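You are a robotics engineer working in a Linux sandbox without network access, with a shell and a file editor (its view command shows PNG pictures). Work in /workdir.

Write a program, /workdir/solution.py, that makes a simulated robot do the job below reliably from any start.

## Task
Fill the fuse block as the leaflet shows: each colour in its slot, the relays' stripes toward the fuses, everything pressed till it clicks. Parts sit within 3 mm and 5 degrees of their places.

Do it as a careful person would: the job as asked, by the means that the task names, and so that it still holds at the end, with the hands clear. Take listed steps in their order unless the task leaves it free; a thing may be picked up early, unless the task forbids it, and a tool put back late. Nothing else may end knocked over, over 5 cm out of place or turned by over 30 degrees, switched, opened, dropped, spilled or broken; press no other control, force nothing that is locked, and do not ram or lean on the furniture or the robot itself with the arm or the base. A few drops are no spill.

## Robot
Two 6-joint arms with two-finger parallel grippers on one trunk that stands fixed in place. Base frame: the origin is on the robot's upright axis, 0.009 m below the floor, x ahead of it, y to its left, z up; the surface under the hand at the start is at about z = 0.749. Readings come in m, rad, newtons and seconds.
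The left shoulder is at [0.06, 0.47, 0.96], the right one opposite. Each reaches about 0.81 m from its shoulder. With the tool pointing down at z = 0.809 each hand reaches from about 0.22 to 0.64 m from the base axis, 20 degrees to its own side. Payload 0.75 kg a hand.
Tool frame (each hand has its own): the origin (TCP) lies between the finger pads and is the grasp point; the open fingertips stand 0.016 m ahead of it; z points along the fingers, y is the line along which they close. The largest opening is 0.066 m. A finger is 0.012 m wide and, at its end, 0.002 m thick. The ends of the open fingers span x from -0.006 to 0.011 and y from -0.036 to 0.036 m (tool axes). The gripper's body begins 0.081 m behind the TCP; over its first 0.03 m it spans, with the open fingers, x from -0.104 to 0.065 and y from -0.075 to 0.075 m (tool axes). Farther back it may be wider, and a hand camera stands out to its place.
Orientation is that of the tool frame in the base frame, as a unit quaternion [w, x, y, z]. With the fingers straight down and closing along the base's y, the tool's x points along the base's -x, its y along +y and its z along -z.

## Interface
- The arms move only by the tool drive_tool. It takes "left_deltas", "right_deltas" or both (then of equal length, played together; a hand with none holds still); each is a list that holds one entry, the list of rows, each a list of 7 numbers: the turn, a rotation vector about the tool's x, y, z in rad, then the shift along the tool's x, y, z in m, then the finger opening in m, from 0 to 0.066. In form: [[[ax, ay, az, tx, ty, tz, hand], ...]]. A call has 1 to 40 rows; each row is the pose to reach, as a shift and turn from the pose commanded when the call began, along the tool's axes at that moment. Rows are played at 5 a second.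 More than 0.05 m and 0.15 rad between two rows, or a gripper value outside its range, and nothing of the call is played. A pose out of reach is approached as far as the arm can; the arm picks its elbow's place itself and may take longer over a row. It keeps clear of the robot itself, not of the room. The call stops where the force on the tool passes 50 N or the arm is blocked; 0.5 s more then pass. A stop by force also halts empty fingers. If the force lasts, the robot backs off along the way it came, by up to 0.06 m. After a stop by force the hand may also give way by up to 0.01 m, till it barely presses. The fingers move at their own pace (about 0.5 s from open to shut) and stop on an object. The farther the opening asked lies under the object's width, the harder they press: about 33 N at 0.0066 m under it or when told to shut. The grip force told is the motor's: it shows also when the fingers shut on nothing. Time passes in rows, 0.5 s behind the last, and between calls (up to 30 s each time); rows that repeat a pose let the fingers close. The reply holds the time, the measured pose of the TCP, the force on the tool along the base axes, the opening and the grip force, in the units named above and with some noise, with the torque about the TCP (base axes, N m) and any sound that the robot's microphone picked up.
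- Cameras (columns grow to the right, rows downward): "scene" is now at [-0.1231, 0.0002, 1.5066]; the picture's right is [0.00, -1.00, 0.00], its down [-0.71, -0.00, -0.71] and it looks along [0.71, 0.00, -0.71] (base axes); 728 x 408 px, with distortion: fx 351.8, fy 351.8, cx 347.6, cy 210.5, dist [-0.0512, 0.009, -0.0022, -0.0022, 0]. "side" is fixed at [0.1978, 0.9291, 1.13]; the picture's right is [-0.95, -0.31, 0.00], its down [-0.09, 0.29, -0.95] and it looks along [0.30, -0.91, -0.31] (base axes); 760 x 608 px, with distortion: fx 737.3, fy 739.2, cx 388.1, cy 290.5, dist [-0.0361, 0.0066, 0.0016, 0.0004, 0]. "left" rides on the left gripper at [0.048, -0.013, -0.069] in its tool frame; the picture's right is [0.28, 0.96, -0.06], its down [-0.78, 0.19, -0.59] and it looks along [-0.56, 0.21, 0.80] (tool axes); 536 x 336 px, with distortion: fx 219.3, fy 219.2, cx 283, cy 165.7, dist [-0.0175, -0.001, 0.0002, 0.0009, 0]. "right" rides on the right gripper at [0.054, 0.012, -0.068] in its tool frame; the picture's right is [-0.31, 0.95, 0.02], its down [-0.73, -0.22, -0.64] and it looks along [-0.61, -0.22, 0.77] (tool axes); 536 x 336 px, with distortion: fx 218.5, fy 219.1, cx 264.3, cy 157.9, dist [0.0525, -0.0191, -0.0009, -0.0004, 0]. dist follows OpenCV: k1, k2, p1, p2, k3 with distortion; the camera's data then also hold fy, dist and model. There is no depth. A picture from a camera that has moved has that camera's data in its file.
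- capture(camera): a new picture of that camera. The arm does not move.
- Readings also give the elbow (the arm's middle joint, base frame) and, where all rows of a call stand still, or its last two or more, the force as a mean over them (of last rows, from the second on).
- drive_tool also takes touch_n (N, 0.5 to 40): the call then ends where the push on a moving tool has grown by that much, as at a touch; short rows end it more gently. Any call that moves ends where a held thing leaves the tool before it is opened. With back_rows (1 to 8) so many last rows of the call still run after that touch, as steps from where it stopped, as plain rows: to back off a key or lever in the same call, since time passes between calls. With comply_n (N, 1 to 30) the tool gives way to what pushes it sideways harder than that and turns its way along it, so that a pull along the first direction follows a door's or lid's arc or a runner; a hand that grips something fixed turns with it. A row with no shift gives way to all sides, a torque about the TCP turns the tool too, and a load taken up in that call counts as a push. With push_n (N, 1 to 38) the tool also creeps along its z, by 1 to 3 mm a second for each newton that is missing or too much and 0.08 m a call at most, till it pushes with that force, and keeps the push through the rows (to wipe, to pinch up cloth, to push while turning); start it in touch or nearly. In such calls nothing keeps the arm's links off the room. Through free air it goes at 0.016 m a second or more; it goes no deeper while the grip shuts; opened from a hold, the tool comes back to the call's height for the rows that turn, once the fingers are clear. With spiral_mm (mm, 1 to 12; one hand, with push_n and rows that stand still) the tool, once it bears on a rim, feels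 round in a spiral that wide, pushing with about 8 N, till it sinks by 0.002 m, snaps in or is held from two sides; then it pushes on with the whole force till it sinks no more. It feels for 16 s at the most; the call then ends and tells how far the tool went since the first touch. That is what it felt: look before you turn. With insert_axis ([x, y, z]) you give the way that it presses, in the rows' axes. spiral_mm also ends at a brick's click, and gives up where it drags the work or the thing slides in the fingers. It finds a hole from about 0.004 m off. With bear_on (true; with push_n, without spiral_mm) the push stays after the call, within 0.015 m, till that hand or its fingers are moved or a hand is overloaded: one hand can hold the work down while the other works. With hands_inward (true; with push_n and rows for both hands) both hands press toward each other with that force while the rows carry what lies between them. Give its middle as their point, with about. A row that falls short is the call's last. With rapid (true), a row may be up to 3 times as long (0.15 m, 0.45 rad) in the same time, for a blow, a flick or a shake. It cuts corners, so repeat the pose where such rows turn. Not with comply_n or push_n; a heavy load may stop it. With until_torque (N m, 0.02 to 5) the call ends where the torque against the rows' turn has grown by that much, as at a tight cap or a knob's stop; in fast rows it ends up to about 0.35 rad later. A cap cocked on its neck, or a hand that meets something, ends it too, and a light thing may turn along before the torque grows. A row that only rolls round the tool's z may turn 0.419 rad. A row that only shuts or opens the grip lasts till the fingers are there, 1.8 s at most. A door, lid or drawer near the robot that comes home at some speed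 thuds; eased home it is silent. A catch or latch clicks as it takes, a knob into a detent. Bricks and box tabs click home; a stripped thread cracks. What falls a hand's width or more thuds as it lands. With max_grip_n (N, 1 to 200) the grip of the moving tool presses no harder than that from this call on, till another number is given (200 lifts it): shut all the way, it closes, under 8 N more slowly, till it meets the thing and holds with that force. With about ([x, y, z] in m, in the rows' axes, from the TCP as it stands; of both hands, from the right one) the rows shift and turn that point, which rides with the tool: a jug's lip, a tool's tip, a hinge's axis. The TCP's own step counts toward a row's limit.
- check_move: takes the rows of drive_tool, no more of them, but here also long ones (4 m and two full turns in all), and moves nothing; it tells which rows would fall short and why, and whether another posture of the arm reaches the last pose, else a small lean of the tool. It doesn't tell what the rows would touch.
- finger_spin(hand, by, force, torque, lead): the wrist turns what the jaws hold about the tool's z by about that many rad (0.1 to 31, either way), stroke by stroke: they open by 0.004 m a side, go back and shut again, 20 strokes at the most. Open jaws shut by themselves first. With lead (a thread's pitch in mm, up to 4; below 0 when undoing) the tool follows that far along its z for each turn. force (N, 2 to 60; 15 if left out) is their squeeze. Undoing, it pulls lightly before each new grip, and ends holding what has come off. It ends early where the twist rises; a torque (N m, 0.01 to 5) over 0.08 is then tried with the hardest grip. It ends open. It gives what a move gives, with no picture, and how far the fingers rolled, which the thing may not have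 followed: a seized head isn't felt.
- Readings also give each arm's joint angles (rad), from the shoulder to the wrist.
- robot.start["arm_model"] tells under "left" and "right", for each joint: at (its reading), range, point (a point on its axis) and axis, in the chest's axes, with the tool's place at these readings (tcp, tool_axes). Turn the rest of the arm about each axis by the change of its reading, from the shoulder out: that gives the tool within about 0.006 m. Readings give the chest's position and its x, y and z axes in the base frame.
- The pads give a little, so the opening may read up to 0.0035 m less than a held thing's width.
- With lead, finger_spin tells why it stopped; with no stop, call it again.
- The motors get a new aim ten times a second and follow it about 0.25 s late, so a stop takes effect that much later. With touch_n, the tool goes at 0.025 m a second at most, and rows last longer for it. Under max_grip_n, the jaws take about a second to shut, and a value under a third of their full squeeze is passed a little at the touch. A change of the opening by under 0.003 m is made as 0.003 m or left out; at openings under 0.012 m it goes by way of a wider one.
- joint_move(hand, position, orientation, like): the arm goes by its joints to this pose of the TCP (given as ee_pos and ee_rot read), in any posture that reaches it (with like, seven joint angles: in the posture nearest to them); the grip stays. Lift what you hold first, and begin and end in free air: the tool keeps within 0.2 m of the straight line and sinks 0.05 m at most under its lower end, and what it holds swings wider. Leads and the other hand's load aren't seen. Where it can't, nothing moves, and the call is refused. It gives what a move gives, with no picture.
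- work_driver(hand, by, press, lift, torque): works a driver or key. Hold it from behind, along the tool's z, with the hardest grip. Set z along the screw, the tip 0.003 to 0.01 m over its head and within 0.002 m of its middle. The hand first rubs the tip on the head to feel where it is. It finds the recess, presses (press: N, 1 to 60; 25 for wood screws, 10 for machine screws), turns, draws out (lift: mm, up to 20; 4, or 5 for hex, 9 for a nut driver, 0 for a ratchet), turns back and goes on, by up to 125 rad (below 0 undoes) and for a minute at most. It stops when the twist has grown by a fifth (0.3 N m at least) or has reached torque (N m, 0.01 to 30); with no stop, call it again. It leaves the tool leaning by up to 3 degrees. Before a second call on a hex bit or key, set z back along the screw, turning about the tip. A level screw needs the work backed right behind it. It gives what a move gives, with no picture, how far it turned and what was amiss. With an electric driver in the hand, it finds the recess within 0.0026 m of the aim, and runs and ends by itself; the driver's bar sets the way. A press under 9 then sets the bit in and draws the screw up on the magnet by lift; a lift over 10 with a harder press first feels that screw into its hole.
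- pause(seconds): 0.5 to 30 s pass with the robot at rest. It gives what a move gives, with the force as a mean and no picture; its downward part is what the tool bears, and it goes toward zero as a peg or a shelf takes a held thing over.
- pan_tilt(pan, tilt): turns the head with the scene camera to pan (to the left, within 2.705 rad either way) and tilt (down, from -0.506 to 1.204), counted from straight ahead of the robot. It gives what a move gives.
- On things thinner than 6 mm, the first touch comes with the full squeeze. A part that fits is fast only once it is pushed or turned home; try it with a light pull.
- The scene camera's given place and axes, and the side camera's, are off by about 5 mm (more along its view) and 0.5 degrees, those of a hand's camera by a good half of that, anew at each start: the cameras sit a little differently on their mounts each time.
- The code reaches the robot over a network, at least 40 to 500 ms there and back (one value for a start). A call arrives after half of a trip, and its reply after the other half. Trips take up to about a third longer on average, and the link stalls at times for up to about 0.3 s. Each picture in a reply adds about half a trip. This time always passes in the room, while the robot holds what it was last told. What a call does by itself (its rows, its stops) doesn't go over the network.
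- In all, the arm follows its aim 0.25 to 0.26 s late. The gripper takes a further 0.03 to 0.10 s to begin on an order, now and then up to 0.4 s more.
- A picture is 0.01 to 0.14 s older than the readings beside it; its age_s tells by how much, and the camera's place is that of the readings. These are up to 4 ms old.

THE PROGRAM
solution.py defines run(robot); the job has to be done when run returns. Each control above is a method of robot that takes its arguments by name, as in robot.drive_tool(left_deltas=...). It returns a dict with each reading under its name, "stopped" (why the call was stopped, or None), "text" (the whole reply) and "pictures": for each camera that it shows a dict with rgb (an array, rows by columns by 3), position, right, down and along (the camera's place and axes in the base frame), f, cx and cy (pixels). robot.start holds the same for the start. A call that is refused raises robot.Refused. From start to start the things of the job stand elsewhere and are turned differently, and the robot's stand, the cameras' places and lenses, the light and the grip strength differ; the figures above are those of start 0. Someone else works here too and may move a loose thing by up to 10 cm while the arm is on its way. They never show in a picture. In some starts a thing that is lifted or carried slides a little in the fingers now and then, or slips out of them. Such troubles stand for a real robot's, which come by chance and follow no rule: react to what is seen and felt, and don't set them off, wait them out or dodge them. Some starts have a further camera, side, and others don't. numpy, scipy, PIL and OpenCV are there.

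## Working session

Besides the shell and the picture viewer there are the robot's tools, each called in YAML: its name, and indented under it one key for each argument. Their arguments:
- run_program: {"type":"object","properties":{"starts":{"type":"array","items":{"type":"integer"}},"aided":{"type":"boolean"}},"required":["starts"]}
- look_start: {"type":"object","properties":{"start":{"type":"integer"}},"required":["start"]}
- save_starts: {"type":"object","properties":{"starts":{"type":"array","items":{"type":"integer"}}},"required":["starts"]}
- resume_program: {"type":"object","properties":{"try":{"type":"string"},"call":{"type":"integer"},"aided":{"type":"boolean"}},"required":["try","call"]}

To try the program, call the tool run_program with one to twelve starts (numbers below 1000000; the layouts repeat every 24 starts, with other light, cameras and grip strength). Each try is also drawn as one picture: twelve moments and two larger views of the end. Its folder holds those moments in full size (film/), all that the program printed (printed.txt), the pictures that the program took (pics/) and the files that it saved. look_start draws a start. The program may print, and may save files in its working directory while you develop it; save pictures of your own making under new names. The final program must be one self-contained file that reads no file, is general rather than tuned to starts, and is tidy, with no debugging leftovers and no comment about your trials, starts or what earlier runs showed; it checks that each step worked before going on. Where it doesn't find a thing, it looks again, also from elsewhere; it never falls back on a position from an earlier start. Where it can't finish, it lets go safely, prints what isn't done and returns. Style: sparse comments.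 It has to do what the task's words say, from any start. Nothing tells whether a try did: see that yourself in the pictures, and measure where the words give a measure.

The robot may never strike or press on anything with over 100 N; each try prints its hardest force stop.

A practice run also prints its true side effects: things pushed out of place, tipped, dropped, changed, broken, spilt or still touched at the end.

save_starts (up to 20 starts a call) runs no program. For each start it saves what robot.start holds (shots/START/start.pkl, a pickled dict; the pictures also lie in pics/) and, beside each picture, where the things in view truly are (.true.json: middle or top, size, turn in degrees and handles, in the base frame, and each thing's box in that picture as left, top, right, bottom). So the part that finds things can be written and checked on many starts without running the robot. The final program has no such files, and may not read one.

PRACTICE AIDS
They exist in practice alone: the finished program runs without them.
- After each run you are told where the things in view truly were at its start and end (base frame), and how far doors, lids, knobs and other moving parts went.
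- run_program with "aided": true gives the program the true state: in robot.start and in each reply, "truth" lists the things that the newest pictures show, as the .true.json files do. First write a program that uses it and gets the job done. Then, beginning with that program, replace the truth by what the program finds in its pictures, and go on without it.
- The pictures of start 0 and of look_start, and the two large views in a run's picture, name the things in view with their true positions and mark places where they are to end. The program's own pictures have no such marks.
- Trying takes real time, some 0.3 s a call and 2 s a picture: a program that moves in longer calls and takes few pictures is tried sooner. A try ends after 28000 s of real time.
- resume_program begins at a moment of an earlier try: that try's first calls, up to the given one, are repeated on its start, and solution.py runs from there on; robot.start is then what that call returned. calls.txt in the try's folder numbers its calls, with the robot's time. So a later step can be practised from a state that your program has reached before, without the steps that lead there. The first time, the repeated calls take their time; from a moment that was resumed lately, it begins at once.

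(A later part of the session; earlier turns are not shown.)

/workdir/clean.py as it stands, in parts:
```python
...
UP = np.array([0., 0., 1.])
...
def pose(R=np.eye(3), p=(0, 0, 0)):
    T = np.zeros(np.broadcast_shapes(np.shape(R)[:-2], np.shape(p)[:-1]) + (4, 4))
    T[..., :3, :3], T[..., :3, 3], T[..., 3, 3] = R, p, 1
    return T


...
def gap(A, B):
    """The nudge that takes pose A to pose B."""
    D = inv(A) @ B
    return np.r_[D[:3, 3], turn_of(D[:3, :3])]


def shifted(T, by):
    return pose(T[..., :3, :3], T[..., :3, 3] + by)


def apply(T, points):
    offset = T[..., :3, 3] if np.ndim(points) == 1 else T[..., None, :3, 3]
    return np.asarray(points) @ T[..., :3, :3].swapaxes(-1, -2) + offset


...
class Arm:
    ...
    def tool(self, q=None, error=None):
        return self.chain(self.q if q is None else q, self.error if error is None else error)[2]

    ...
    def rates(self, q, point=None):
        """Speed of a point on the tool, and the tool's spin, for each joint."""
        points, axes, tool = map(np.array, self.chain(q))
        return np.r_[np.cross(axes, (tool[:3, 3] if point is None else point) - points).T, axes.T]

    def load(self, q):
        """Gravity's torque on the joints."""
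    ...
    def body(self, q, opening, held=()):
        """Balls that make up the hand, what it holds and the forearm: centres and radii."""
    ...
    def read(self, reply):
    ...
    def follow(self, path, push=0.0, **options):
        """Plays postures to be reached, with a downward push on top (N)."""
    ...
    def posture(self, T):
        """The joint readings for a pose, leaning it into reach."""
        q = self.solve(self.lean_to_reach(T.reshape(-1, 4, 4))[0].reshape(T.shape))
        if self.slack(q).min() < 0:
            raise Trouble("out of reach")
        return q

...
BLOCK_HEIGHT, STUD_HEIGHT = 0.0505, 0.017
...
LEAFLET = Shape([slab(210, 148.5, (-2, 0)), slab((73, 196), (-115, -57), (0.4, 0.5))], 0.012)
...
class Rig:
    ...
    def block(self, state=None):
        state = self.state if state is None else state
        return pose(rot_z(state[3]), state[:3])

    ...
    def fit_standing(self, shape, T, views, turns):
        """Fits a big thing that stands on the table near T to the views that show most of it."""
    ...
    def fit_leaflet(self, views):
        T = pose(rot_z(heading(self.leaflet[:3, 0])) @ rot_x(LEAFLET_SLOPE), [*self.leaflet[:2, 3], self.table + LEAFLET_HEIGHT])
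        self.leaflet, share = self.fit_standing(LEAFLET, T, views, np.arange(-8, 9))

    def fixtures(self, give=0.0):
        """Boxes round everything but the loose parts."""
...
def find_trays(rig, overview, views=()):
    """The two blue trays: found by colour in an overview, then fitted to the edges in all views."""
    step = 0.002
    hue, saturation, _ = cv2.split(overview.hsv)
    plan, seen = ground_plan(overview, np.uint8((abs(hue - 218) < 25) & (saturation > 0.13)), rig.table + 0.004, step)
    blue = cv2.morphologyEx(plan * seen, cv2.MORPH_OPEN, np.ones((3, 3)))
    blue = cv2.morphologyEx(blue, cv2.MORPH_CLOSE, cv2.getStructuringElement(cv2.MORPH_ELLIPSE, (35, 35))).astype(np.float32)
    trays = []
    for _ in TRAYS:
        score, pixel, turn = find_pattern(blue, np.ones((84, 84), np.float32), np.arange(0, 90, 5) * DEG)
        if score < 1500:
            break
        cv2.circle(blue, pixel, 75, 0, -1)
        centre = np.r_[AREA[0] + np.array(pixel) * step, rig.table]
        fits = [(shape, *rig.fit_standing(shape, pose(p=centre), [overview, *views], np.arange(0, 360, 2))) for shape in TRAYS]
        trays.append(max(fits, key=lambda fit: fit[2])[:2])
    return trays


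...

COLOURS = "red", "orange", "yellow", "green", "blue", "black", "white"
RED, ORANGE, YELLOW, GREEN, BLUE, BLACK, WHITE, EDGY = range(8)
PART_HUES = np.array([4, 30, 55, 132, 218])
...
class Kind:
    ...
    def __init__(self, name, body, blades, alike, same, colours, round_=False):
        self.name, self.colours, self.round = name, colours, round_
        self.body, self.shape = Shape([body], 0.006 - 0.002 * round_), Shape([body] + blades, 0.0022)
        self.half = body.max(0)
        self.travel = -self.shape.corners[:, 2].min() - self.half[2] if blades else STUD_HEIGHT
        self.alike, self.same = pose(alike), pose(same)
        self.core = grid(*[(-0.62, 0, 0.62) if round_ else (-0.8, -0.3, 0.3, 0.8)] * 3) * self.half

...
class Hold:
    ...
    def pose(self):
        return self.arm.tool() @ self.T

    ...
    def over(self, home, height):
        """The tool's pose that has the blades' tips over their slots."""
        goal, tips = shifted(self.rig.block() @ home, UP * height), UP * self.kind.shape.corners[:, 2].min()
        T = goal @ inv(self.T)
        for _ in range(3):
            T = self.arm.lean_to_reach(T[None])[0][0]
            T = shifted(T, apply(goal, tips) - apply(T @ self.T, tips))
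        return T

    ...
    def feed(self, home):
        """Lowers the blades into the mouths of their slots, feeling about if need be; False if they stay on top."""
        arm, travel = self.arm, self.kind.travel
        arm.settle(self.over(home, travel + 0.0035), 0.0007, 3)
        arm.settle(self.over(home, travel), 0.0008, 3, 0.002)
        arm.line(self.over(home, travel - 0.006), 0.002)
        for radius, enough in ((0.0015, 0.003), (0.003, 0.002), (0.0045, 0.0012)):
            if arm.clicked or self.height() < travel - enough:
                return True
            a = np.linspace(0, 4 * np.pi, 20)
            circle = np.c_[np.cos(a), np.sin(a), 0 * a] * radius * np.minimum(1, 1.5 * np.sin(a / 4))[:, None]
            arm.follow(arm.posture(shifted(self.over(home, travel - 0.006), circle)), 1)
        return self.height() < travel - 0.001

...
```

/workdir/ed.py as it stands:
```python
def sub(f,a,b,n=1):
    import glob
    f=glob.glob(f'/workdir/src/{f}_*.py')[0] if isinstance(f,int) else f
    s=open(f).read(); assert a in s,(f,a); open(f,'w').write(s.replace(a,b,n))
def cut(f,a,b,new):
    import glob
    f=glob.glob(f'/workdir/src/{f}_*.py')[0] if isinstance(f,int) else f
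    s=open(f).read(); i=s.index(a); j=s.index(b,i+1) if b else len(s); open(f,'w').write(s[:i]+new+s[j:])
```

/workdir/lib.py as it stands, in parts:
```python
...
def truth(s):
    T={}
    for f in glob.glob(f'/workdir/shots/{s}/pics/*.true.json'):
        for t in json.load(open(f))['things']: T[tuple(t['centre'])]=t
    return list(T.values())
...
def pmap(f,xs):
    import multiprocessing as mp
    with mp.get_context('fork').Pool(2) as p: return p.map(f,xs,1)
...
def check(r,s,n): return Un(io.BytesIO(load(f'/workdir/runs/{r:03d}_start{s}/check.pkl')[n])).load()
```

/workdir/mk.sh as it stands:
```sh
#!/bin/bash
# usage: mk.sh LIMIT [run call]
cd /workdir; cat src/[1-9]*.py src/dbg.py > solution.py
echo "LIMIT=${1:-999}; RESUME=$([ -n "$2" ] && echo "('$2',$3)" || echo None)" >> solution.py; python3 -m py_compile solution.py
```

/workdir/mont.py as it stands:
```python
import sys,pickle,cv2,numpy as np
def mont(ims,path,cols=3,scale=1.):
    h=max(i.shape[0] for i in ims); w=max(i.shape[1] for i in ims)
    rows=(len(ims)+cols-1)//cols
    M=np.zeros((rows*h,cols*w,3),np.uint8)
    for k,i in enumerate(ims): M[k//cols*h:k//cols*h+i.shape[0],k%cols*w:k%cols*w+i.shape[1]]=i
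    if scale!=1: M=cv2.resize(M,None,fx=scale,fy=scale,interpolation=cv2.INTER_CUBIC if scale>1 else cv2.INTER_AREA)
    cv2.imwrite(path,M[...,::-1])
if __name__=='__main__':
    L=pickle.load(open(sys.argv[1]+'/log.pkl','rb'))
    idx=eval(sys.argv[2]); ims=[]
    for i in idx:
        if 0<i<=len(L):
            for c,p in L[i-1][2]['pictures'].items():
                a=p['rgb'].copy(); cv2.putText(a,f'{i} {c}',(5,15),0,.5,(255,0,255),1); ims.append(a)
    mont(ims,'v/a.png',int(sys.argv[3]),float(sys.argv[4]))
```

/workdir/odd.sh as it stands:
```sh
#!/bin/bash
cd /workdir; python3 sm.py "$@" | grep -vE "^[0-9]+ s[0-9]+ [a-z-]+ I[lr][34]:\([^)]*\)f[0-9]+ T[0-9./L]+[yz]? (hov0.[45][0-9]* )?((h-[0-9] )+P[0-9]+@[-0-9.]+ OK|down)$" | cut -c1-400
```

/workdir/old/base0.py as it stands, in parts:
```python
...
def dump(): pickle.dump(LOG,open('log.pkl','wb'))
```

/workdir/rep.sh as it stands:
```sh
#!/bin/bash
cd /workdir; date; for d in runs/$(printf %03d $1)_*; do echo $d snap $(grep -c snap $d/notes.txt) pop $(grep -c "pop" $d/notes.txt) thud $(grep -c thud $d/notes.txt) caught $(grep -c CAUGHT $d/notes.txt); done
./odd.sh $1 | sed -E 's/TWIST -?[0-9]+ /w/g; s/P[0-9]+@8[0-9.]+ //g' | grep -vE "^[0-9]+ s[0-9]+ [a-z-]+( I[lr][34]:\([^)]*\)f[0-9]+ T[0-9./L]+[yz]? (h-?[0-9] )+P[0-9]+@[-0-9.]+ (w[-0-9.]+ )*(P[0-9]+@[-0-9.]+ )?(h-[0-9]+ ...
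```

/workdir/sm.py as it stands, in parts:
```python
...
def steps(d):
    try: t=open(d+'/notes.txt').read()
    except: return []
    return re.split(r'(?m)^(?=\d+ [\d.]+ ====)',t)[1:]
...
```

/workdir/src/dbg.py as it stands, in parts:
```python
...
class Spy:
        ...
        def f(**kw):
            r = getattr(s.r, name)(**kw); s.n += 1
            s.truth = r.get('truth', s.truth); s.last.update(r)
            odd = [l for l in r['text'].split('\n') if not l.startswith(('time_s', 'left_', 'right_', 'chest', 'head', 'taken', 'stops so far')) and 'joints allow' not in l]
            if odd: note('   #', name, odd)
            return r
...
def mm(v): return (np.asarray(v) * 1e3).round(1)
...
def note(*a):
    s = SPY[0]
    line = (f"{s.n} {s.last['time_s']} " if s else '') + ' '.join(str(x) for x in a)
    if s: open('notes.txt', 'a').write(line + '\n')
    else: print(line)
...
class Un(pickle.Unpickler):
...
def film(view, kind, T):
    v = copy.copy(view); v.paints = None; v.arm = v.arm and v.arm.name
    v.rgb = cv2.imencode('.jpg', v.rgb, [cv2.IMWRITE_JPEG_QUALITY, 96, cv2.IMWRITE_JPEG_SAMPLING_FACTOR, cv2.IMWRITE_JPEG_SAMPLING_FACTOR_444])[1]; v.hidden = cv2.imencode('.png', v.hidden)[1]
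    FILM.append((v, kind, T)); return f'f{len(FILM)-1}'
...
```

```bash
cd /workdir && cat > t66.py <<'E'
exec(open('lib.py').read())
import re
from sm import steps
def one(d):
    R=[]
    try: F=load(d+'/film.pkl'); C=load(d+'/check.pkl')
    except Exception as e: return R
    if not C: return R
    try: job=Un(io.BytesIO(C[max(C)])).load()
    except Exception as e: print(d,e); return R
    B=job.rig.block(); arms={a.name:a for a in job.rig.arms}
    for b in steps(d):
        L=b.strip().split('\n'); h=L[0].split(); kind=h[5]; cur=None; last=None
        for l in L[1:]:
            w=l.split()[2:]; r=' '.join(w)
            if not w: continue
            if w[0]=='take': y=w[-2]=='8.9'; n=0
            if w[0]=='held': fi=int(w[-1][1:]); sh=float(w[1])
            if w[0]=='block': cur=None
            if w[0]=='settle': last=np.array(re.findall(r'-?\d+\.\d*',r),float)
            if w[0]=='press' and cur: cur['pressed']=True
            if w[0]=='height':
                v=np.array(re.findall(r'-?\d+\.\d*',r),float)
                if cur is None:
                    view=F[fi][0]; a=arms[view.arm]; T=inv(B)@a.tool(view.q)
                    cur=dict(d=d[5:],call=int(l.split()[0]),kind=kind+'y'*y,seat=int(h[4]),z=T[:3,2],h=[],pre=-(last@B[:3,:3]),n=n,pressed=False,fail=False,q=view.q,arm=view.arm,B=B,J=a.rates(view.q,apply(a.tool(view.q)@F[fi][2],UP*F[fi][1].shape.corners[:,2].min()))[:3],share=sh); n+=1; R.append(cur)
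                if not cur['pressed']: cur['h'].append(v)
            if w[0]=='FAILED' and cur: cur['fail']=True
    return R
R=sum(pmap(one,[d for d in sorted(glob.glob('runs/0*')) if int(d[5:8])>=22]),[])
pickle.dump(R,open('cache/feed.pkl','wb')); print(len(R))
E
python3 t66.py; cat > t67.py <<'E'
import pickle,numpy as np
np.set_printoptions(precision=2,suppress=True,linewidth=170)
R=pickle.load(open('cache/feed.pkl','rb'))
K=np.array([150,215,236,65,70,30.])
for r in R:
    C=r['J']/K@r['J'].T; C=r['B'][:3,:3].T@C@r['B'][:3,:3]; r['c']=C[:2,2]/C[2,2]; r['C']=C
for k in('fuse','fusey','relay','can','cap'):
    A=[r for r in R if r['kind']==k]
    m=np.array([r['h'][0][1:] for r in A]); pre=np.array([r['pre'][:2] for r in A]); c=np.array([r['c'] for r in A]); h=np.array([r['h'][0][0] for r in A]); n=np.array([len(r['h']) for r in A]); f=np.array([r['fail'] for r in A])
    print(k,len(A),'fail',f.sum(),'circles',np.bincount(n-1),'miss',m.mean(0),m.std(0),'pre',pre.mean(0),pre.std(0),'c',c.mean(0),c.std(0),'Czz',np.mean([r['C'][2,2] for r in A])*1e3,np.mean([r['C'][0,0] for r in A])*1e3,np.mean([r['C'][1,1] for r in A])*1e3)
    top=h>-1.5
    X=(c*(6+h)[:,None]); Y=m-pre
    print('   on top',top.sum(),'slide/free',(X*Y)[top].sum()/(X*X)[top].sum(),'in',(X*Y)[~top].sum()/(X*X)[~top].sum(),'miss on top',m[top].mean(0),m[top].std(0),'pre',pre[top].mean(0),pre[top].std(0),'| in: miss',m[~top].mean(0),m[~top].std(0))
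for r in R:
    if len(r['h'])>2: print(r['d'],r['call'],r['kind'],r['seat'],r['n'],'FAIL'*r['fail'],'pre',r['pre'],'c',r['c'],*r['h'])
E
python3 t67.py
```

```text
694
fuse 304 fail 13 circles [154 130  13   7] miss [0.04 0.11] [0.88 0.75] pre [-0.03  0.  ] [0.63 0.54] c [0.09 0.32] [0.28 0.15] Czz 2.2687669599534526 2.3838571011706526 1.4757670124428535
   on top 39 slide/free -0.09243158179033491 in 0.14961008730690592 miss on top [0.15 0.22] [1.04 1.42] pre [0.16 0.15] [0.56 0.63] | in: miss [0.03 0.09] [0.86 0.59]
fusey 112 fail 3 circles [81 24  4  3] miss [-0.07 -0.03] [0.85 0.62] pre [-0.14 -0.06] [0.62 0.66] c [0.08 0.28] [0.31 0.12] Czz 2.4227878593198136 1.9726896367242337 2.4137054490651644
   on top 10 slide/free -0.06505132750392639 in 0.0716369698512386 miss on top [-0.   -0.14] [0.98 1.27] pre [-0.14 -0.06] [0.47 0.4 ] | in: miss [-0.07 -0.02] [0.84 0.51]
relay 197 fail 12 circles [ 68 102  15  12] miss [-0.1   0.54] [0.83 0.77] pre [ 0.05 -0.  ] [0.58 0.5 ] c [-0.04  0.27] [0.29 0.13] Czz 2.5626045396702315 2.204117655991103 2.0558959576820524
   on top 36 slide/free 0.7340769706309774 in 0.502773615875761 miss on top [-0.24  1.14] [1.47 1.22] pre [0.1  0.09] [0.6  0.57] | in: miss [-0.07  0.41] [0.6  0.54]
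can 44 fail 8 circles [19 19  2  4] miss [-0.25  0.3 ] [0.71 0.97] pre [-0.06 -0.07] [0.63 0.72] c [-0.18  0.23] [0.19 0.24] Czz 2.4794373271836245 2.1824600880390412 1.9075590402056233
   on top 8 slide/free 0.5291265011927705 in -0.21253381285274206 miss on top [-0.99  0.96] [0.56 1.61] pre [-0.36  0.27] [0.69 0.48] | in: miss [-0.08  0.15] [0.63 0.67]
cap 37 fail 1 circles [29  8] miss [0.04 0.27] [0.63 0.66] pre [-0.07 -0.03] [0.9  0.58] c [-0.23  0.31] [0.19 0.1 ] Czz 1.955169233491256 1.959276560968789 1.5940640767850685
   on top 6 slide/free 0.09358614522796217 in 0.09716786307995907 miss on top [-0.33  0.45] [0.96 0.91] pre [-0.11  0.02] [0.44 0.67] | in: miss [0.11 0.24] [0.51 0.59]
022_start0 242 relay 1 0 FAIL pre [-0.9   0.03 -1.1 ] c [0.31 0.33] [0.7 1.1 2.3] [-1.  -0.3  1. ] [-2.1 -0.1  0.7] [-2.2 -0.   0.8]
022_start0 255 relay 1 1 FAIL pre [-0.08  0.5   1.4 ] c [0.31 0.33] [-2.1 -0.3  0.7] [-2.  -0.1  0.8] [-2.  -0.2  0.8] [-2.3 -0.2  0.7]
022_start5 130 relay 3 0  pre [ 0.47 -0.35 -0.6 ] c [-0.22  0.29] [-2.5  0.   1.6] [-2.9  0.2  0.8] [-3.   0.1 -0.6]
022_start6 466 relay 3 0 FAIL pre [ 0.5 -0.3 -1.8] c [-0.25  0.32] [ 2.  -1.   2.9] [1.5 0.6 2.5] [1.7 1.  3.2] [1.4 1.4 2.4]
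022_start6 479 relay 3 1 FAIL pre [ 2.1  1.1 -2.3] c [-0.25  0.32] [ 2.5 -0.8  3.4] [2.1 0.6 2.1] [ 2.2 -0.3  2.4] [ 2.3 -0.4  1.9]
022_start6 543 relay 4 0 FAIL pre [ 1.2  0.8 -0.1] c [-0.25  0.35] [-2.2  0.1  1.2] [-2.4  0.2  1.1] [-2.7  0.4  1. ] [-2.6  0.4  0.9]
022_start6 556 relay 4 1 FAIL pre [ 1.2  0.5 -0.4] c [-0.25  0.35] [-2.2  0.1  1.1] [-2.8  0.3  1.1] [-2.9  0.2  0.9] [-2.9  0.3  1. ]
025_start11 105 can 5 0 FAIL pre [0.16 0.51 0.5 ] c [ 0.15 -0.36] [-1.8 -0.4  0.3] [-2.  -0.9  1.5] [-1.9 -0.7  0.3]
025_start11 445 relay 0 0  pre [-0.49  0.66 -0.3 ] c [-0.02 -0.47] [ 0.6 -0.9 -1.4] [ 0.2 -0.2 -1.1] [-3.4 -0.3  0.4]
025_start11 494 relay 2 0  pre [-0.82  0.42  0.1 ] c [-0.49 -0.06] [-0.6 -3.  -1.2] [-0.8 -1.2 -1.8] [-3.9  0.6  0.6]
025_start11 601 relay 2 0  pre [ 0.51 -0.16  0.3 ] c [-0.43 -0.04] [ 0.2 -2.7 -0.6] [ 0.4 -1.4 -0.5] [-2.6  0.7 -0.2]
025_start16 129 can 5 0  pre [-0.28  0.57 -0.3 ] c [0.34 0.19] [-2.2 -0.2 -0.1] [-2.  -0.6 -0.3] [-2.2 -1.4 -0.2]
025_start16 677 fuse 6 0 FAIL pre [0.29 0.86 0.4 ] c [0.47 0.28] [ 0.2 -0.5 -1.2] [-1.2 -0.5 -1. ] [-1.5 -0.4 -1.1]
025_start16 695 fuse 6 1  pre [ 0.31 -0.04  1.7 ] c [0.47 0.28] [ 1.5 -0.6 -0.2] [ 1.4 -0.2 -0.1] [ 0.8 -0.  -0.2] [-2.2 -0.1 -0.1]
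025_start16 746 fuse 16 0  pre [0.43 0.46 1.3 ] c [-0.1   0.37] [-1.2 -0.6  1.4] [-1.8  0.2  1.3] [-2.1  0.  -0.1]
025_start18 639 fuse 15 0 FAIL pre [ 0.8 -0.7  1.7] c [0.3  0.32] [2.1 1.2 1.2] [-1.1 -0.1  2. ] [-1.1 -0.7  2.9] [-1.7 -0.5  2.3]
025_start18 660 fuse 15 1  pre [-0.5  0.1  0.1] c [0.3  0.32] [-1.8  0.6  0.5] [-1.7  0.4  0.3] [-2.3  0.3  1.1]
025_start7 324 relay 1 0  pre [-0.12 -0.29  0.4 ] c [0.09 0.32] [-1.7  0.4  0.6] [-1.7  0.3  0.4] [-2.   0.3 -0. ]
030_start36 671 fuse 13 0 FAIL pre [ 0.36  0.67 -0.1 ] c [0.36 0.29] [ 1.6 -1.  -1.7] [ 0.6 -0.5 -3.1] [ 0.  -0.9 -1.9] [-0.4 -0.9 -1.1]
030_start36 683 fuse 13 1 FAIL pre [-0.15  0.61  1.4 ] c [0.36 0.29] [ 0.8 -0.8 -1.4] [ 0.2 -1.  -2.7] [-0.3 -0.9 -2.3] [-0.7 -1.1 -1.9]
030_start36 696 fuse 13 2 FAIL pre [0.61 0.05 1.7 ] c [0.36 0.29] [ 0.9 -1.8 -0.3] [ 0.7 -1.5 -2.1] [-0.2 -0.8 -1.9] [-0.6 -1.3  0.6]
030_start36 708 fuse 13 3  pre [-0.24  0.72  0.8 ] c [0.36 0.29] [ 0.5 -1.2 -1.3] [ 0.3 -1.1 -1.9] [-0.5 -0.7 -2.6] [-1.2 -1.  -0.7]
030_start37 189 relay 3 0  pre [ 0.99 -0.18  0.3 ] c [0.23 0.24] [1.1 1.4 0.5] [1.3 1.3 2.3] [ 1.  -2.1  1.5] [-3.9  0.3 -0.9]
030_start37 312 relay 1 0  pre [-0.3   0.03 -0.1 ] c [0.31 0.36] [-1.3  1.  -0.5] [-1.5  0.9 -0.7] [-4.7  0.4 -1.2]
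030_start37 698 fuse 13 0  pre [-0.12 -0.19  0.7 ] c [0.28 0.33] [-1.2  1.3 -0.4] [-1.5  0.9 -0.3] [-2.6  0.5 -0.2]
030_start38 132 relay 1 0  pre [ 0.19 -0.3  -1.7 ] c [-0.25  0.3 ] [-2.1 -0.3  0.3] [-2.  -0.1 -0. ] [-2.  -0.4  0.9]
030_start38 552 fuse 9 0  pre [-0.3  -0.09 -0.3 ] c [-0.3   0.37] [-1.   1.2 -0.2] [-1.1  1.1 -0. ] [-1.3  0.9 -0.3]
030_start38 758 fuse 14 0  pre [0.92 0.88 1.3 ] c [-0.24  0.3 ] [-2.1  1.1  0.3] [-1.8  1.3  0.1] [-2.7  0.4  0.4]
030_start39 136 relay 4 0  pre [-0.4   0.19 -0.4 ] c [-0.25  0.25] [-1.7 -0.7  0.3] [-1.4 -0.9  0.6] [-2.9 -0.4  0.2]
033_start44 197 relay 3 0  pre [-0.5 -0.2  1. ] c [-0.25  0.28] [-1.7 -0.4  0.5] [-1.8 -0.5  0.5] [-3.3  0.3 -0.2]
033_start45 148 relay 3 0  pre [ 0.39 -0.61 -0.2 ] c [-0.39  0.24] [-0.9 -0.4 -0. ] [-1.6 -0.4  0.6] [-2.  -0.4  0.3]
033_start47 136 relay 3 0 FAIL pre [ 0.21 -0.19  0.1 ] c [-0.21  0.24] [-2.2  0.1 -0.2] [ 0.2 -1.7 -1.5] [-2.7 -1.5 -0.2]
037_start49 276 relay 4 0  pre [-0.26 -0.5   1.5 ] c [-0.43  0.21] [ 1.6 -1.8 -0.3] [ 1.5 -2.9  0.4] [ 1.4 -1.9  0.5] [-2.8  0.9  0.9]
037_start49 365 fusey 9 0 FAIL pre [-0.19  0.25  1.3 ] c [0.27 0.36] [ 0.5 -0.  -0.6] [-1.2  0.5 -0.5] [-1.3  0.5 -0.5]
037_start49 382 fusey 9 1 FAIL pre [ 0.76 -0.07  1.1 ] c [0.28 0.37] [ 1.  -0.8 -0.4] [ 0.3 -0.  -0.3] [-0.2  0.2 -0.3] [-0.4  0.3 -0.4]
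037_start49 396 fusey 9 2 FAIL pre [ 0.09 -0.29 -0.4 ] c [0.28 0.37] [ 1.3 -0.5 -0. ] [ 0.3 -0.6  1.1] [-0.4 -0.2  0.9] [-0.6  0.   0.6]
037_start49 411 fusey 9 3  pre [-1.01  0.83 -0.  ] c [0.27 0.36] [-0.1 -0.7 -1.3] [-0.7 -0.4 -1.2] [-0.8 -0.3 -1.2] [-1.5 -0.3 -1.2]
037_start49 983 fuse 12 0 FAIL pre [ 0.66 -0.1   0.9 ] c [0.13 0.57] [-0.3  0.2  2.2] [-1.6 -0.4  2.3] [-1.6 -0.5  3.3]
037_start54 298 relay 3 0  pre [-0.3  0.3  0.1] c [-0.28  0.36] [ 0.1 -0.4  0.6] [-1.2 -0.3 -0.2] [-1.7 -0.4  0.6]
037_start56 311 relay 2 1 FAIL pre [-0.11  0.82  1.1 ] c [0.23 0.24] [1.1 1.9 2.6] [0.9 1.  1.8] [0.8 2.5 2.2] [1.  3.1 1.1]
037_start59 372 relay 3 0  pre [-0.05 -0.22 -0.  ] c [-0.53 -0.09] [-0.2 -1.  -0.4] [-1.9 -1.5 -0.6] [-1.9 -1.8 -1. ]
037_start59 1063 fuse 16 0  pre [-0.09 -0.58 -0.  ] c [-0.36 -0.18] [1.2 1.  0.9] [-1.1  1.3  0.6] [-1.4  1.2  0.6]
038_start49 746 fuse 14 0  pre [ 0.7  -0.19  1.2 ] c [0.2  0.44] [-1.4  0.4 -0.3] [-1.6  0.3 -0.2] [-2.8 -0.1  0. ]
039_start48 162 relay 3 0 FAIL pre [1.05 1.16 0.1 ] c [-0.24  0.26] [1.9 0.8 2.1] [1.3 1.  1.9] [-0.6  0.6  1.7] [-0.7  0.2  2.2]
039_start48 176 relay 3 1 FAIL pre [-0.5   0.02  1.4 ] c [-0.23  0.26] [ 2.3 -2.4  2.8] [ 2.2 -0.6  1.2] [-0.9  1.5  1.2] [-0.8  2.2  0.1]
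039_start48 188 relay 3 2  pre [0.52 0.38 0.8 ] c [-0.24  0.26] [ 1.6 -0.6  1.4] [0.5 0.3 0.4] [-1.4 -0.1  0.9]
039_start48 281 relay 2 0  pre [ 0.08 -0.4   0.1 ] c [0.3  0.33] [1.7 1.9 2.7] [1.7 1.7 2.1] [1.8 1.8 2.4] [-2.7  0.7 -3.5]
039_start48 384 relay 0 0  pre [0.5  0.08 1.2 ] c [0.33 0.38] [0.3 0.9 1.1] [-1.7  0.5  0.2] [-2.1  0.4  0.2]
039_start48 422 fusey 9 0  pre [-0.4   0.12  1.6 ] c [-0.3   0.28] [ 3.2 -1.3  1.9] [ 3.  -1.2  2.1] [-3.6  1.6  1.1]
039_start50 105 can 5 0 FAIL pre [-0.79 -0.12  0.4 ] c [-0.24  0.37] [-0.  -1.1  2.1] [-0.3 -1.6  2.3] [-0.4 -1.7  1.8] [-0.4 -1.7  2.3]
039_start50 118 can 5 1 FAIL pre [ 0.53  0.49 -0.6 ] c [-0.24  0.36] [-0.6 -1.2  2.3] [-0.5 -2.   1.8] [-0.6 -2.6  1.4] [-0.5 -1.9  1.7]
039_start50 131 can 5 2 FAIL pre [-0.06  0.4   0.8 ] c [-0.24  0.36] [-0.8 -1.   1.8] [-0.6 -1.   1.9] [-0.6 -1.3  1.7] [-0.6 -1.6  1.4]
039_start50 143 can 5 3 FAIL pre [ 0.26 -0.36 -0.6 ] c [-0.24  0.36] [-0.6 -0.8  1.5] [-0.7 -2.3  1.5] [-0.7 -2.   2.2] [-0.8 -2.3  1.2]
039_start50 603 fuse 11 0  pre [-0.68 -0.21  0.1 ] c [-0.32  0.43] [-1.3 -0.7  0.2] [-1.9 -0.2  0.4] [-2.5  0.3  0.4]
039_start50 758 fuse 15 0  pre [-0.07 -0.21  0.3 ] c [-0.32  0.29] [-1.5 -0.6  0.3] [-1.9 -0.4  0.4] [-2.4 -0.1  0.1]
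039_start51 409 fuse 6 0  pre [ 0.16 -0.68 -0.2 ] c [0.16 0.4 ] [-1.2  0.6  0.1] [-1.5  0.4  0.7] [-2.7  0.6  1.6]
039_start51 441 fusey 9 0  pre [-0.55  0.18  0.3 ] c [-0.4   0.24] [-1.4  0.1 -0.8] [-1.4  0.1 -0.6] [-2.1 -0.  -0.6]
039_start51 473 fusey 10 0  pre [ 0.26 -0.25  0.9 ] c [-0.44  0.29] [-0.3  0.8 -1.1] [-1.5  0.  -1. ] [-1.6  0.1 -1.1]
039_start51 619 fuse 13 0 FAIL pre [0.23 0.36 1.9 ] c [0.33 0.4 ] [ 1.9 -0.3  0.9] [-0.5 -0.3  2.6] [-0.6 -0.3  3. ] [-1.  -0.1  3. ]
039_start51 634 fuse 13 1  pre [ 1.06 -0.17  0.1 ] c [0.33 0.4 ] [1.1 1.3 0.5] [-1.3  1.2  0.6] [-1.4  1.3  0.8]
```

```bash
cd /workdir && python3 - <<'E'
from ed import *
sub(70,"""            arm.follow(arm.posture(shifted(self.over(home, travel - 0.006), circle)), 1)
""","""            goal = self.over(home, travel - 0.006)
            lag = apply(goal @ self.T, self.kind.tips) - apply(self.pose(), self.kind.tips)
            arm.follow(arm.posture(shifted(goal, circle + np.clip(0.6 * lag, -0.0015, 0.0015) * [1, 1, 0])), 1)
""")
sub(70,"""        goal, tips = shifted(self.rig.block() @ home, UP * height), UP * self.kind.shape.corners[:, 2].min()
""","""        goal, tips = shifted(self.rig.block() @ home, UP * height), self.kind.tips
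""")
sub(55,"""        self.half = body.max(0)
        self.travel = -self.shape.corners[:, 2].min() - self.half[2] if blades else STUD_HEIGHT
""","""        self.half, self.tips = body.max(0), UP * self.shape.corners[:, 2].min()
        self.travel = -self.tips[2] - self.half[2] if blades else STUD_HEIGHT
""")
sub(55,'''COLOURS = "red", "orange", "yellow", "green", "blue", "black", "white"\n''','''COLOURS = "red", "orange", "yellow", "green", "blue", "black", "white"  # dev\n''')
sub(50,"score, pixel, turn = find_pattern","score, pixel, _ = find_pattern")
sub(40,"""        self.leaflet, share = self.fit_standing(LEAFLET, T, views, np.arange(-8, 9))
        note("leaflet", round(share, 2), mm(gap(T, self.leaflet)))
""","""        self.leaflet = self.fit_standing(LEAFLET, T, views, np.arange(-8, 9))[0]
""")
E
python3 final.py; ./mk.sh 80
```

```text
once: ['run']
attrs never read: set()
unused tamp {'cost'}
2175 lines; longest 142
```

run_program:
  starts: [57,60,61,62,63,65,66,68,69,70,71,35]

```text
start 57: the simulator could not run this start; take another

start 60: the simulator could not run this start; take another

start 61: the simulator could not run this start; take another

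start 62: the program ran to its end; ended at 1727 s after 861 calls; force stops 0; side effects: none; picture: runs/040_start62/film.png
truly, at the start (base frame, m): fuse block middle [0.579, -0.075, 0.766], turned -89.0 degrees; cube relay middle [0.679, -0.411, 0.746], turned 129.0 degrees; cube relay middle [0.541, -0.333, 0.76], turned 149.0 degrees; cube relay middle [0.537, -0.278, 0.76], turned -86.0 degrees; cube relay middle [0.671, -0.332, 0.746], turned 52.0 degrees; cube relay middle [0.474, -0.304, 0.754], turned -60.0 degrees; flasher can middle [0.405, -0.233, 0.747], turned -3.0 degrees; blade fuse middle [0.712, 0.216, 0.736], turned 180.0 degrees; blade fuse middle [0.687, 0.354, 0.736], turned 100.0 degrees; blade fuse middle [0.459, 0.39, 0.736], turned 86.0 degrees; blade fuse middle [0.731, 0.282, 0.736], turned -135.0 degrees; blade fuse middle [0.365, 0.017, 0.736], turned -55.0 degrees; blade fuse middle [0.484, 0.111, 0.739], turned -8.0 degrees; blade fuse middle [0.526, 0.214, 0.759], turned -84.0 degrees; blade fuse middle [0.57, 0.219, 0.759], turned -84.0 degrees; blade fuse middle [0.544, 0.411, 0.736], turned 162.0 degrees
truly, at the end (base frame, m): fuse block middle [0.524, -0.086, 0.766], turned -89.0 degrees; cube relay middle [0.562, 0.027, 0.789], turned -90.0 degrees; cube relay middle [0.565, -0.153, 0.789], turned -90.0 degrees; cube relay middle [0.564, -0.063, 0.789], turned -89.0 degrees; cube relay middle [0.565, -0.108, 0.789], turned -90.0 degrees; cube relay middle [0.563, -0.018, 0.79], turned -89.0 degrees; flasher can middle [0.566, -0.198, 0.793], turned -89.0 degrees; blade fuse middle [0.483, -0.109, 0.787], turned 91.0 degrees; blade fuse middle [0.52, -0.199, 0.787], turned 91.0 degrees; blade fuse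 middle [0.483, -0.154, 0.787], turned 91.0 degrees; blade fuse middle [0.48, 0.026, 0.787], turned 91.0 degrees; blade fuse middle [0.519, -0.154, 0.787], turned 91.0 degrees; blade fuse middle [0.517, -0.018, 0.787], turned 91.0 degrees; blade fuse middle [0.482, -0.064, 0.787], turned -89.0 degrees; blade fuse middle [0.481, -0.019, 0.787], turned -89.0 degrees; blade fuse middle [0.519, -0.109, 0.787], turned 91.0 degrees
18 of 18 parts are seated.
steps 26

start 63: the simulator could not run this start; take another

start 65: the simulator could not run this start; take another

start 66: the simulator could not run this start; take another

start 68: the simulator could not run this start; take another

start 69: the simulator could not run this start; take another

start 70: the simulator could not run this start; take another

start 71: the program ran to its end; ended at 2019 s after 1120 calls; force stops 0; side effects: none; picture: runs/040_start71/film.png
truly, at the start (base frame, m): fuse block middle [0.564, 0.026, 0.782], turned -93.0 degrees; cube relay middle [0.621, -0.357, 0.762], turned 75.0 degrees; cube relay middle [0.559, -0.255, 0.777], turned 37.0 degrees; cube relay middle [0.555, -0.2, 0.777], turned -34.0 degrees; cube relay middle [0.668, -0.282, 0.766], turned 23.0 degrees; cube relay middle [0.502, -0.293, 0.77], turned 19.0 degrees; flasher can middle [0.447, -0.279, 0.763], turned -160.0 degrees; blade fuse middle [0.66, 0.33, 0.753], turned -20.0 degrees; blade fuse middle [0.386, 0.113, 0.753], turned 47.0 degrees; blade fuse middle [0.349, 0.268, 0.753], turned 130.0 degrees; blade fuse middle [0.515, 0.436, 0.753], turned -156.0 degrees; blade fuse middle [0.363, 0.374, 0.753], turned 105.0 degrees; blade fuse middle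 [0.425, 0.425, 0.753], turned 84.0 degrees; blade fuse middle [0.48, 0.287, 0.775], turned -80.0 degrees; blade fuse middle [0.524, 0.295, 0.775], turned -80.0 degrees; blade fuse middle [0.567, 0.422, 0.753], turned -100.0 degrees
truly, at the end (base frame, m): fuse block middle [0.563, 0.026, 0.782], turned -92.0 degrees; cube relay middle [0.602, 0.002, 0.806], turned -92.0 degrees; cube relay middle [0.6, -0.043, 0.806], turned -92.0 degrees; cube relay middle [0.604, 0.047, 0.806], turned -91.0 degrees; cube relay middle [0.607, 0.137, 0.806], turned -94.0 degrees; cube relay middle [0.605, 0.092, 0.807], turned -92.0 degrees; flasher can middle [0.598, -0.087, 0.809], turned -92.0 degrees; blade fuse middle [0.52, 0.006, 0.803], turned 88.0 degrees; blade fuse middle [0.552, -0.086, 0.803], turned 88.0 degrees; blade fuse middle [0.518, -0.039, 0.803], turned 88.0 degrees; blade fuse middle [0.556, 0.004, 0.803], turned 88.0 degrees; blade fuse middle [0.554, -0.041, 0.803], turned 88.0 degrees; blade fuse middle [0.56, 0.094, 0.803], turned 88.0 degrees; blade fuse middle [0.522, 0.051, 0.803], turned 88.0 degrees; blade fuse middle [0.524, 0.096, 0.803], turned 88.0 degrees; blade fuse middle [0.526, 0.141, 0.803], turned 88.0 degrees
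A step failed: the grip missed
18 of 18 parts are seated.
steps 29

start 35: the simulator could not run this start; take another
```

```bash
cd /workdir; free -m; nproc; ls -d runs/040*; wc -l runs/040*/notes.txt; ./rep.sh 40
```

```text
               total        used        free      shared  buff/cache   available
Mem:            3984         367        3562          13         304        3617
Swap:              0           0           0
2
runs/040_start35
runs/040_start57
runs/040_start60
runs/040_start61
runs/040_start62
runs/040_start63
runs/040_start65
runs/040_start66
runs/040_start68
runs/040_start69
runs/040_start70
runs/040_start71
   466 runs/040_start35/notes.txt
   418 runs/040_start57/notes.txt
   411 runs/040_start60/notes.txt
   471 runs/040_start61/notes.txt
   699 runs/040_start62/notes.txt
   406 runs/040_start63/notes.txt
   444 runs/040_start65/notes.txt
    61 runs/040_start66/notes.txt
   473 runs/040_start68/notes.txt
   431 runs/040_start69/notes.txt
   390 runs/040_start70/notes.txt
   967 runs/040_start71/notes.txt
  5637 total
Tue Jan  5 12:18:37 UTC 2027
runs/040_start35 snap 6 pop 0 thud 0 caught 0
runs/040_start57 snap 11 pop 0 thud 0 caught 0
runs/040_start60 snap 10 pop 0 thud 0 caught 0
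runs/040_start61 snap 8 pop 0 thud 0 caught 0
runs/040_start62 snap 18 pop 0 thud 0 caught 0
runs/040_start63 snap 10 pop 0 thud 0 caught 0
runs/040_start65 snap 11 pop 0 thud 0 caught 0
runs/040_start66 snap 0 pop 0 thud 0 caught 0
runs/040_start68 snap 12 pop 0 thud 0 caught 0
runs/040_start69 snap 12 pop 0 thud 0 caught 0
runs/040_start70 snap 8 pop 0 thud 0 caught 0
runs/040_start71 snap 18 pop 0 thud 0 caught 0
## runs/040_start35 627 1195.6 ==== seat 7 fuse green cpu 274 wall 1861 rss 745
212 s0 bla-relay Ir3:(0.59,-0.21,t1,w0.95)f29 T6.9/10/20/L17 held0.49f33 down
267 s2 bla-relay Il3:(0.46,-0.16,t90,w0.99)f41 T5.0/56/38/L6 h-1 h-4 P38@1.3 h-10 TAMP 0.65 f49 TAMPED True [ 0.1 -1. 1.2] OK
## runs/040_start57 530 1095.2 ==== seat 11 fuse green cpu 196 wall 1742 rss 745
530 s11 gre-fuse Ir3:(0.27,0.03,t90,w0.90)f102 T1.3/43/47
## runs/040_start60 547 987.0 ==== seat 11 fuse green cpu 229 wall 1737 rss 745
462 s7 gre-fuse Il3:green-fuse(0.63,0.38,t90,w0.95)>Nonef85 stock stock
## runs/040_start61 580 1040.5 ==== seat 11 fuse green cpu 246 wall 1828 rss 745
82 s5 whi-can Ir3:(0.43,-0.17,t90,w0.91)f0 T2.6/30/60 h-3 w-0.7 OK
111 s4 whi-relay Ir3:(0.55,-0.21,t0,w0.87)f7 T3.1/50/50 h0 h-2 h-2 P38@-13.4 held0.4f14 h-27 FAILED held0.49f15 held0.42f16 h-10 P38@-15.8 held0.42f17 h-28 FAILED held0.43f18 held0.39f19 h-8 P33@-15.4 h-24 FAILED held0.43f21 h-5 P33@-16.2 h-18 FAILED TROUBLE the part would not go in down
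203 s4 whi-relay Ir3:white-relay(0.27,0.00,t90,w0.87)>Nonef24 stock stock
404 s1 whi-relay Il3:(0.27,0.08,t90,w0.73)f68 T0.6/52/38 h1 h-3 P38@-5.1 h-8 TAMP 0.58 f76 TAMPED True [3.3 0.9 1.3] OK
580 s11 gre-fuse Il3:(0.45,0.41,t91,w0.83)f105 T7.7/19/80
## runs/040_start62 848 1703.3 ==== seat 0 relay black cpu 460 wall 4410 rss 745
816 s17 red-cap Ir3:(0.47,-0.41,t0,w0.92)f155 T0.7/44/44 b0 h-7 P27@1.3 OK
## runs/040_start63 530 1075.1 ==== seat 7 fuse green cpu 254 wall 1770 rss 745
164 s3 bla-relay Il3:(0.27,0.00,t91,w0.93)f19 T0.6/53/38 held0.48f23 h-2 h-3 P27@5.2 w1.4 OK
530 s7 gre-fuse Il3:(0.27,-0.00,t90,w0.92)f100 T1.3/49/41
## runs/040_start65 560 986.8 ==== seat 6 fuse blue cpu 229 wall 1696 rss 745
431 s11 gre-fuse Il5:green-fuse(0.45,0.42,t90,w0.93)>orange-fuse(0.45,0.42,t90,w-0.11)f80 stock stock
475 s11 gre-fuse Ir3:(0.27,-0.00,t90,w0.88)f90 T1.5/49/41 b0 h3 h3 h-4 P20@3.6 OK
560 s6 blu-fuse Il3:(0.27,0.00,t90,w0.92)f109 T1.5/49/41 h-1 h-1 h-1 h-1 FAILED
## runs/040_start66 202 515.5 ==== seat 5 can white cpu 373 wall 1300 rss 745
80 s5 whi-can Il3:white-can(0.81,0.46,t90,w0.59)>Nonef0 stock
87 s5 whi-can inf Ir5:(0.78,-0.22,t90,w0.76)f3 TROUBLE there is no way to grip the part
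98 s5 whi-can inf Ir3:(0.56,-0.26,t90,w0.84)f8 Ir3:black-relay(0.22,-0.46,t180,w0.82)>Nonef11 stock stock Ir3:(0.47,-0.12,t90,w0.85)f14 Ir3:(0.56,-0.16,t0,w0.91)f17 stock
178 s5 whi-can Ir5:(0.47,-0.02,t90,w0.33)f20 stock stock
202 s5 whi-can Il5:(0.83,0.47,t90,w0.14)f25 stock Ir5:white-can(0.61,-0.09,t90,w0.54)>white-relay(0.61,-0.09,t166,w0.09)f30 stock Ir5:white-can(0.61,-0.19,t90,w0.58)>white-relay(0.62,-0.18,t0,w0.28)f35 stock Il5:(0.52,0.12,t90,w0.37)f40 stock stock Il5:white-can(0.42,0.07,t133,w0.72)>white-relay(0.43,0.07,t180,w0.28)f45 stock
## runs/040_start68 587 1070.9 ==== seat 14 fuse yellow cpu 210 wall 1759 rss 745
244 s4 whi-relay Ir3:(0.69,-0.28,t90,w0.83)f35 T10.4/19/100/L12 held0.29f39 down
587 s14 yel-fuse Il3:(0.50,0.39,t90,w0.90)f111 T1.6/30/60
## runs/040_start69 544 1079.3 ==== seat 16 fuse orange cpu 177 wall 1726 rss 745
223 s1 whi-relay Ir3:(0.30,-0.22,t90,w0.92)f33 T8.2/44/90z tight way -7.0 down
544 s16 ora-fuse Il3:(0.35,0.27,t90,w0.90)f104 T1.9/43/47
## runs/040_start70 500 924.4 ==== seat 10 fuse red cpu 244 wall 1662 rss 745
82 s5 whi-can Ir4:white-can(0.60,-0.38,t90,w0.73)>Nonef0 stock stock
156 s3 bla-relay Ir3:(0.53,-0.18,t0,w0.95)f16 T7.8/44/44 h-1 h-2 h-1 P27@10.5 w7.8 w7.4 h-5 FAILED h-2 h-3 P20@6.0 w5.4 w5.4 P38@4.3 h-7 TAMP 0.69 f27 TAMPED False [ 1.2 -1.6 0.7] TAMP 0.83 f28 TAMPED True [-1.3 -1. -1.4] OK
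500 s10 red-fuse Ir3:(0.45,0.04,t90,w0.92)f86 T2.4/43/47
## runs/040_start71 1105 1988.0 ==== seat 0 relay black cpu 513 wall 5078 rss 745
114 s3 bla-relay Ir3:(0.62,-0.36,t90,w0.89)f7 T11.9/35/50/L12 held0.44f11 held0.48f12 held0.44f13 h-0 h-0 h-0 h1 FAILED h0 h-2 h-1 h-0 FAILED h0 h-2 h-1 h-2 P20@10.5 w10.5 w10.1 h-2 FAILED h-0 h-2 h-2 P20@9.8 w9.7 w10.3 h-2 FAILED TROUBLE the part would not go in down
199 s3 bla-relay Ir3:(0.27,0.00,t90,w0.94)f22 T7.9/40/50 h-0 h-2 h-2 P27@9.8 w8.1 w7.9 h-4 FAILED h-1 h-4 P20@6.2 w5.7 w5.4 P33@5.2 h-7 TAMP 0.81 f33 TAMPED False [3.1 3.9 0.4] TAMP 0.81 f34 TAMPED True [-1.2 0.3 -2. ] OK
391 s1 whi-relay Il3:(0.27,0.00,t90,w0.94)f59 T0.7/52/38 h2 h2 h-2 P27@5.8 w5.2 w5.4 P38@4.5 h-6 TAMP 0.6 f67 TAMPED False [ 1.4 2.6 -0.5] TAMP 0.71 f68 TAMPED False [ 0.5 -1.2 2.3] OK
505 s0 bla-relay Il3:(0.36,-0.00,t0,w1.03)f78 T0.4/28/28 h11 h10 h10 h10 FAILED held0.48f86 h15 h16 h15 h15 FAILED held0.44f88 h15 h15 h16 h15 FAILED h15 h15 h15 h15 FAILED TROUBLE the part would not go in down
587 s0 bla-relay Il3:(0.29,-0.00,t0,w1.03)f91 T0.4/28/28 h1 h1 h0 h0 FAILED h1 h0 h-1 h-2 P27@5.9 w5.7 w5.2 P38@1.7 OK
671 s10 red-fuse Il3:(0.36,0.38,t90,w0.89)f107 T6.8/0/90 TROUBLE the grip missed
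686 s10 red-fuse Il3:red-fuse(0.36,0.38,t90,w0.89)>Nonef111 stock stock
706 s10 red-fuse tight way -9.5 Il3:(0.30,0.40,t90,w0.90)f114 T7.8/0/90 down
911 s15 blu-fuse Il3:(0.65,0.33,t90,w0.90)f159 T3.5/30/60/L4 h-2 h-2 h-2 w3.0 P33@-1.6 OK
```

save_starts:
  starts: [66,42,90,114,71,61]

```text
shots/66: start.pkl, pics/000_scene.true.json, pics/000_right.true.json, pics/000_left.true.json, pics/000_side.true.json
shots/42: start.pkl, pics/000_scene.true.json, pics/000_right.true.json, pics/000_left.true.json, pics/000_side.true.json
shots/90: start.pkl, pics/000_scene.true.json, pics/000_right.true.json, pics/000_left.true.json, pics/000_side.true.json
shots/114: start.pkl, pics/000_scene.true.json, pics/000_right.true.json, pics/000_left.true.json, pics/000_side.true.json
shots/71: start.pkl, pics/000_scene.true.json, pics/000_right.true.json, pics/000_left.true.json, pics/000_side.true.json
shots/61: start.pkl, pics/000_scene.true.json, pics/000_right.true.json, pics/000_left.true.json, pics/000_side.true.json
```

```bash
cd /workdir && cat t11.py; ls shots; ls runs/040_start66/pics | head -60 | tr '\n' ' '; python3 - <<'E'
exec(open('lib.py').read())
for s in (18,42,66,90,114):
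    print(s)
    for t in truth(s): print('  ',t['name'],np.round(t['centre'],3),t.get('turn_deg',t.get('turn')))  if 'fuse' not in t['name'] or 'block' in t['name'] else None
print(t)
E
```

```text
exec(open('lib.py').read())
COL=[5,6,5,5,6,6, 4,3,1,2,0,3, 2,0,2,4,1,0]; WANT=list(zip(SOCKETS,COL))
def one(s):
    D,rig=prep2(s); rig.parts=[p for p in load(f'cache/parts{s}.pkl') if p.worth>.58 and p.T[0,3]<.8]; t0=time.time(); out=[]; tot=0
    for p in rig.parts: p.failed=[]
    order=[5]+list(range(5))+list(range(6,18))
    for n,seat in enumerate(order):
        kind,c=WANT[seat]; R=[Route(rig,o,order[n:order.index(o)]) for o in order[n:] if WANT[o]==WANT[seat]]; r=R[0]
        ps=sorted([p for p in rig.parts if p.kind is kind],key=lambda p:p.colour!=c)
        if ps:
            ps=[p for p in ps if p.colour==ps[0].colour]; R=R[:len(ps)]
            p=ps[linear_sum_assignment(np.minimum([[x.start(p).cost for p in ps] for x in R],60))[1][0]]; t=r.start(p)
            rig.parts.remove(p); fin=min(f.min() for f in r.finish.values()); tot+=min(t.cost,60)
            if t.cost>11 or fin>2.5 or t.askew:
                keep=rig.parts; rig.parts=[]; c1=Route(rig,seat).start(p).cost; rig.parts=keep
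                keep=rig.seated; rig.seated={}; c2=Route(rig,seat).start(p).cost; rig.seated=keep
                e=effort(rig,t.arm,(p.T@t.grip)[None],np.array([t.width]),rig.obstacles(),.4,PICK_GAPS)[0][0]
                out.append(f"{t.cost:.1f}"+'z'*(not t.firm)+'A'*t.askew+f'[{seat} e{e:.1f} alone{c1:.1f} empty{c2:.1f} {p.T[:2,3].round(2)} {p.T[2,2]:.1f}]')
        rig.seated[seat]=kind,r.homes[0]
    print(s,round(time.time()-t0),round(tot),*out)
pmap(one,eval(sys.argv[1]) if sys.argv[1:] else sorted(RUNS))
0
1
11
114
12
13
14
15
16
17
18
19
2
20
21
22
23
24
25
3
34
4
42
5
6
61
66
7
71
8
9
90
000_left.json 000_left.png 000_right.json 000_right.png 000_scene.json 000_scene.png 000_side.json 000_side.png 008_scene.json 008_scene.png 011_left.json 011_left.png 014_left.json 014_left.png 017_left.json 017_left.png 020_left.json 020_left.png 022_left.json 022_left.png 025_left.json 025_left.png 027_left.json 027_left.png 030_left.json 030_left.png 032_left.json 032_left.png 035_left.json 035_left.png 037_left.json 037_left.png 040_left.json 040_left.png 042_left.json 042_left.png 045_left.json 045_left.png 047_left.json 047_left.png 050_left.json 050_left.png 054_right.json 054_right.png 057_right.json 057_right.png 060_right.json 060_right.png 063_right.json 063_right.png 065_right.json 065_right.png 068_right.json 068_right.png 070_right.json 070_right.png 072_right.json 072_right.png 075_right.json 075_right.png 18
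   fuse block [0.489 0.093 0.775] None
   cube relay [ 0.479 -0.114  0.763] None
   cube relay [ 0.554 -0.111  0.769] None
   cube relay [ 0.566 -0.165  0.769] None
   cube relay [ 0.569 -0.272  0.755] None
   cube relay [ 0.628 -0.299  0.755] None
   flasher can [ 0.709 -0.184  0.755] None
42
   fuse block [0.489 0.093 0.775] None
   cube relay [ 0.479 -0.114  0.763] None
   cube relay [ 0.554 -0.111  0.769] None
   cube relay [ 0.566 -0.165  0.769] None
   cube relay [ 0.569 -0.272  0.755] None
   cube relay [ 0.628 -0.299  0.755] None
   flasher can [ 0.716 -0.166  0.756] None
66
   fuse block [0.489 0.093 0.775] None
   cube relay [ 0.479 -0.114  0.763] None
   cube relay [ 0.554 -0.111  0.769] None
   cube relay [ 0.566 -0.165  0.769] None
   cube relay [ 0.569 -0.272  0.755] None
   cube relay [ 0.628 -0.299  0.755] None
   flasher can [ 0.789 -0.217  0.756] None
90
   fuse block [0.489 0.093 0.775] None
   cube relay [ 0.479 -0.114  0.763] None
   cube relay [ 0.554 -0.111  0.769] None
   cube relay [ 0.566 -0.165  0.769] None
   cube relay [ 0.569 -0.272  0.755] None
   cube relay [ 0.628 -0.299  0.755] None
   flasher can [ 0.707 -0.177  0.755] None
114
   fuse block [0.489 0.093 0.775] None
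   cube relay [ 0.479 -0.114  0.763] None
   cube relay [ 0.554 -0.111  0.769] None
   cube relay [ 0.566 -0.165  0.769] None
   cube relay [ 0.569 -0.272  0.755] None
   cube relay [ 0.628 -0.299  0.755] None
   flasher can [ 0.781 -0.216  0.756] None
{'name': 'blade fuse', 'centre': [0.557, 0.378, 0.745], 'size': [0.029, 0.009, 0.034], 'yaw': 138.0, 'tilt': 90, 'foot_top_z': [0.741, 0.749], 'box': [263, 136, 284, 156]}
```

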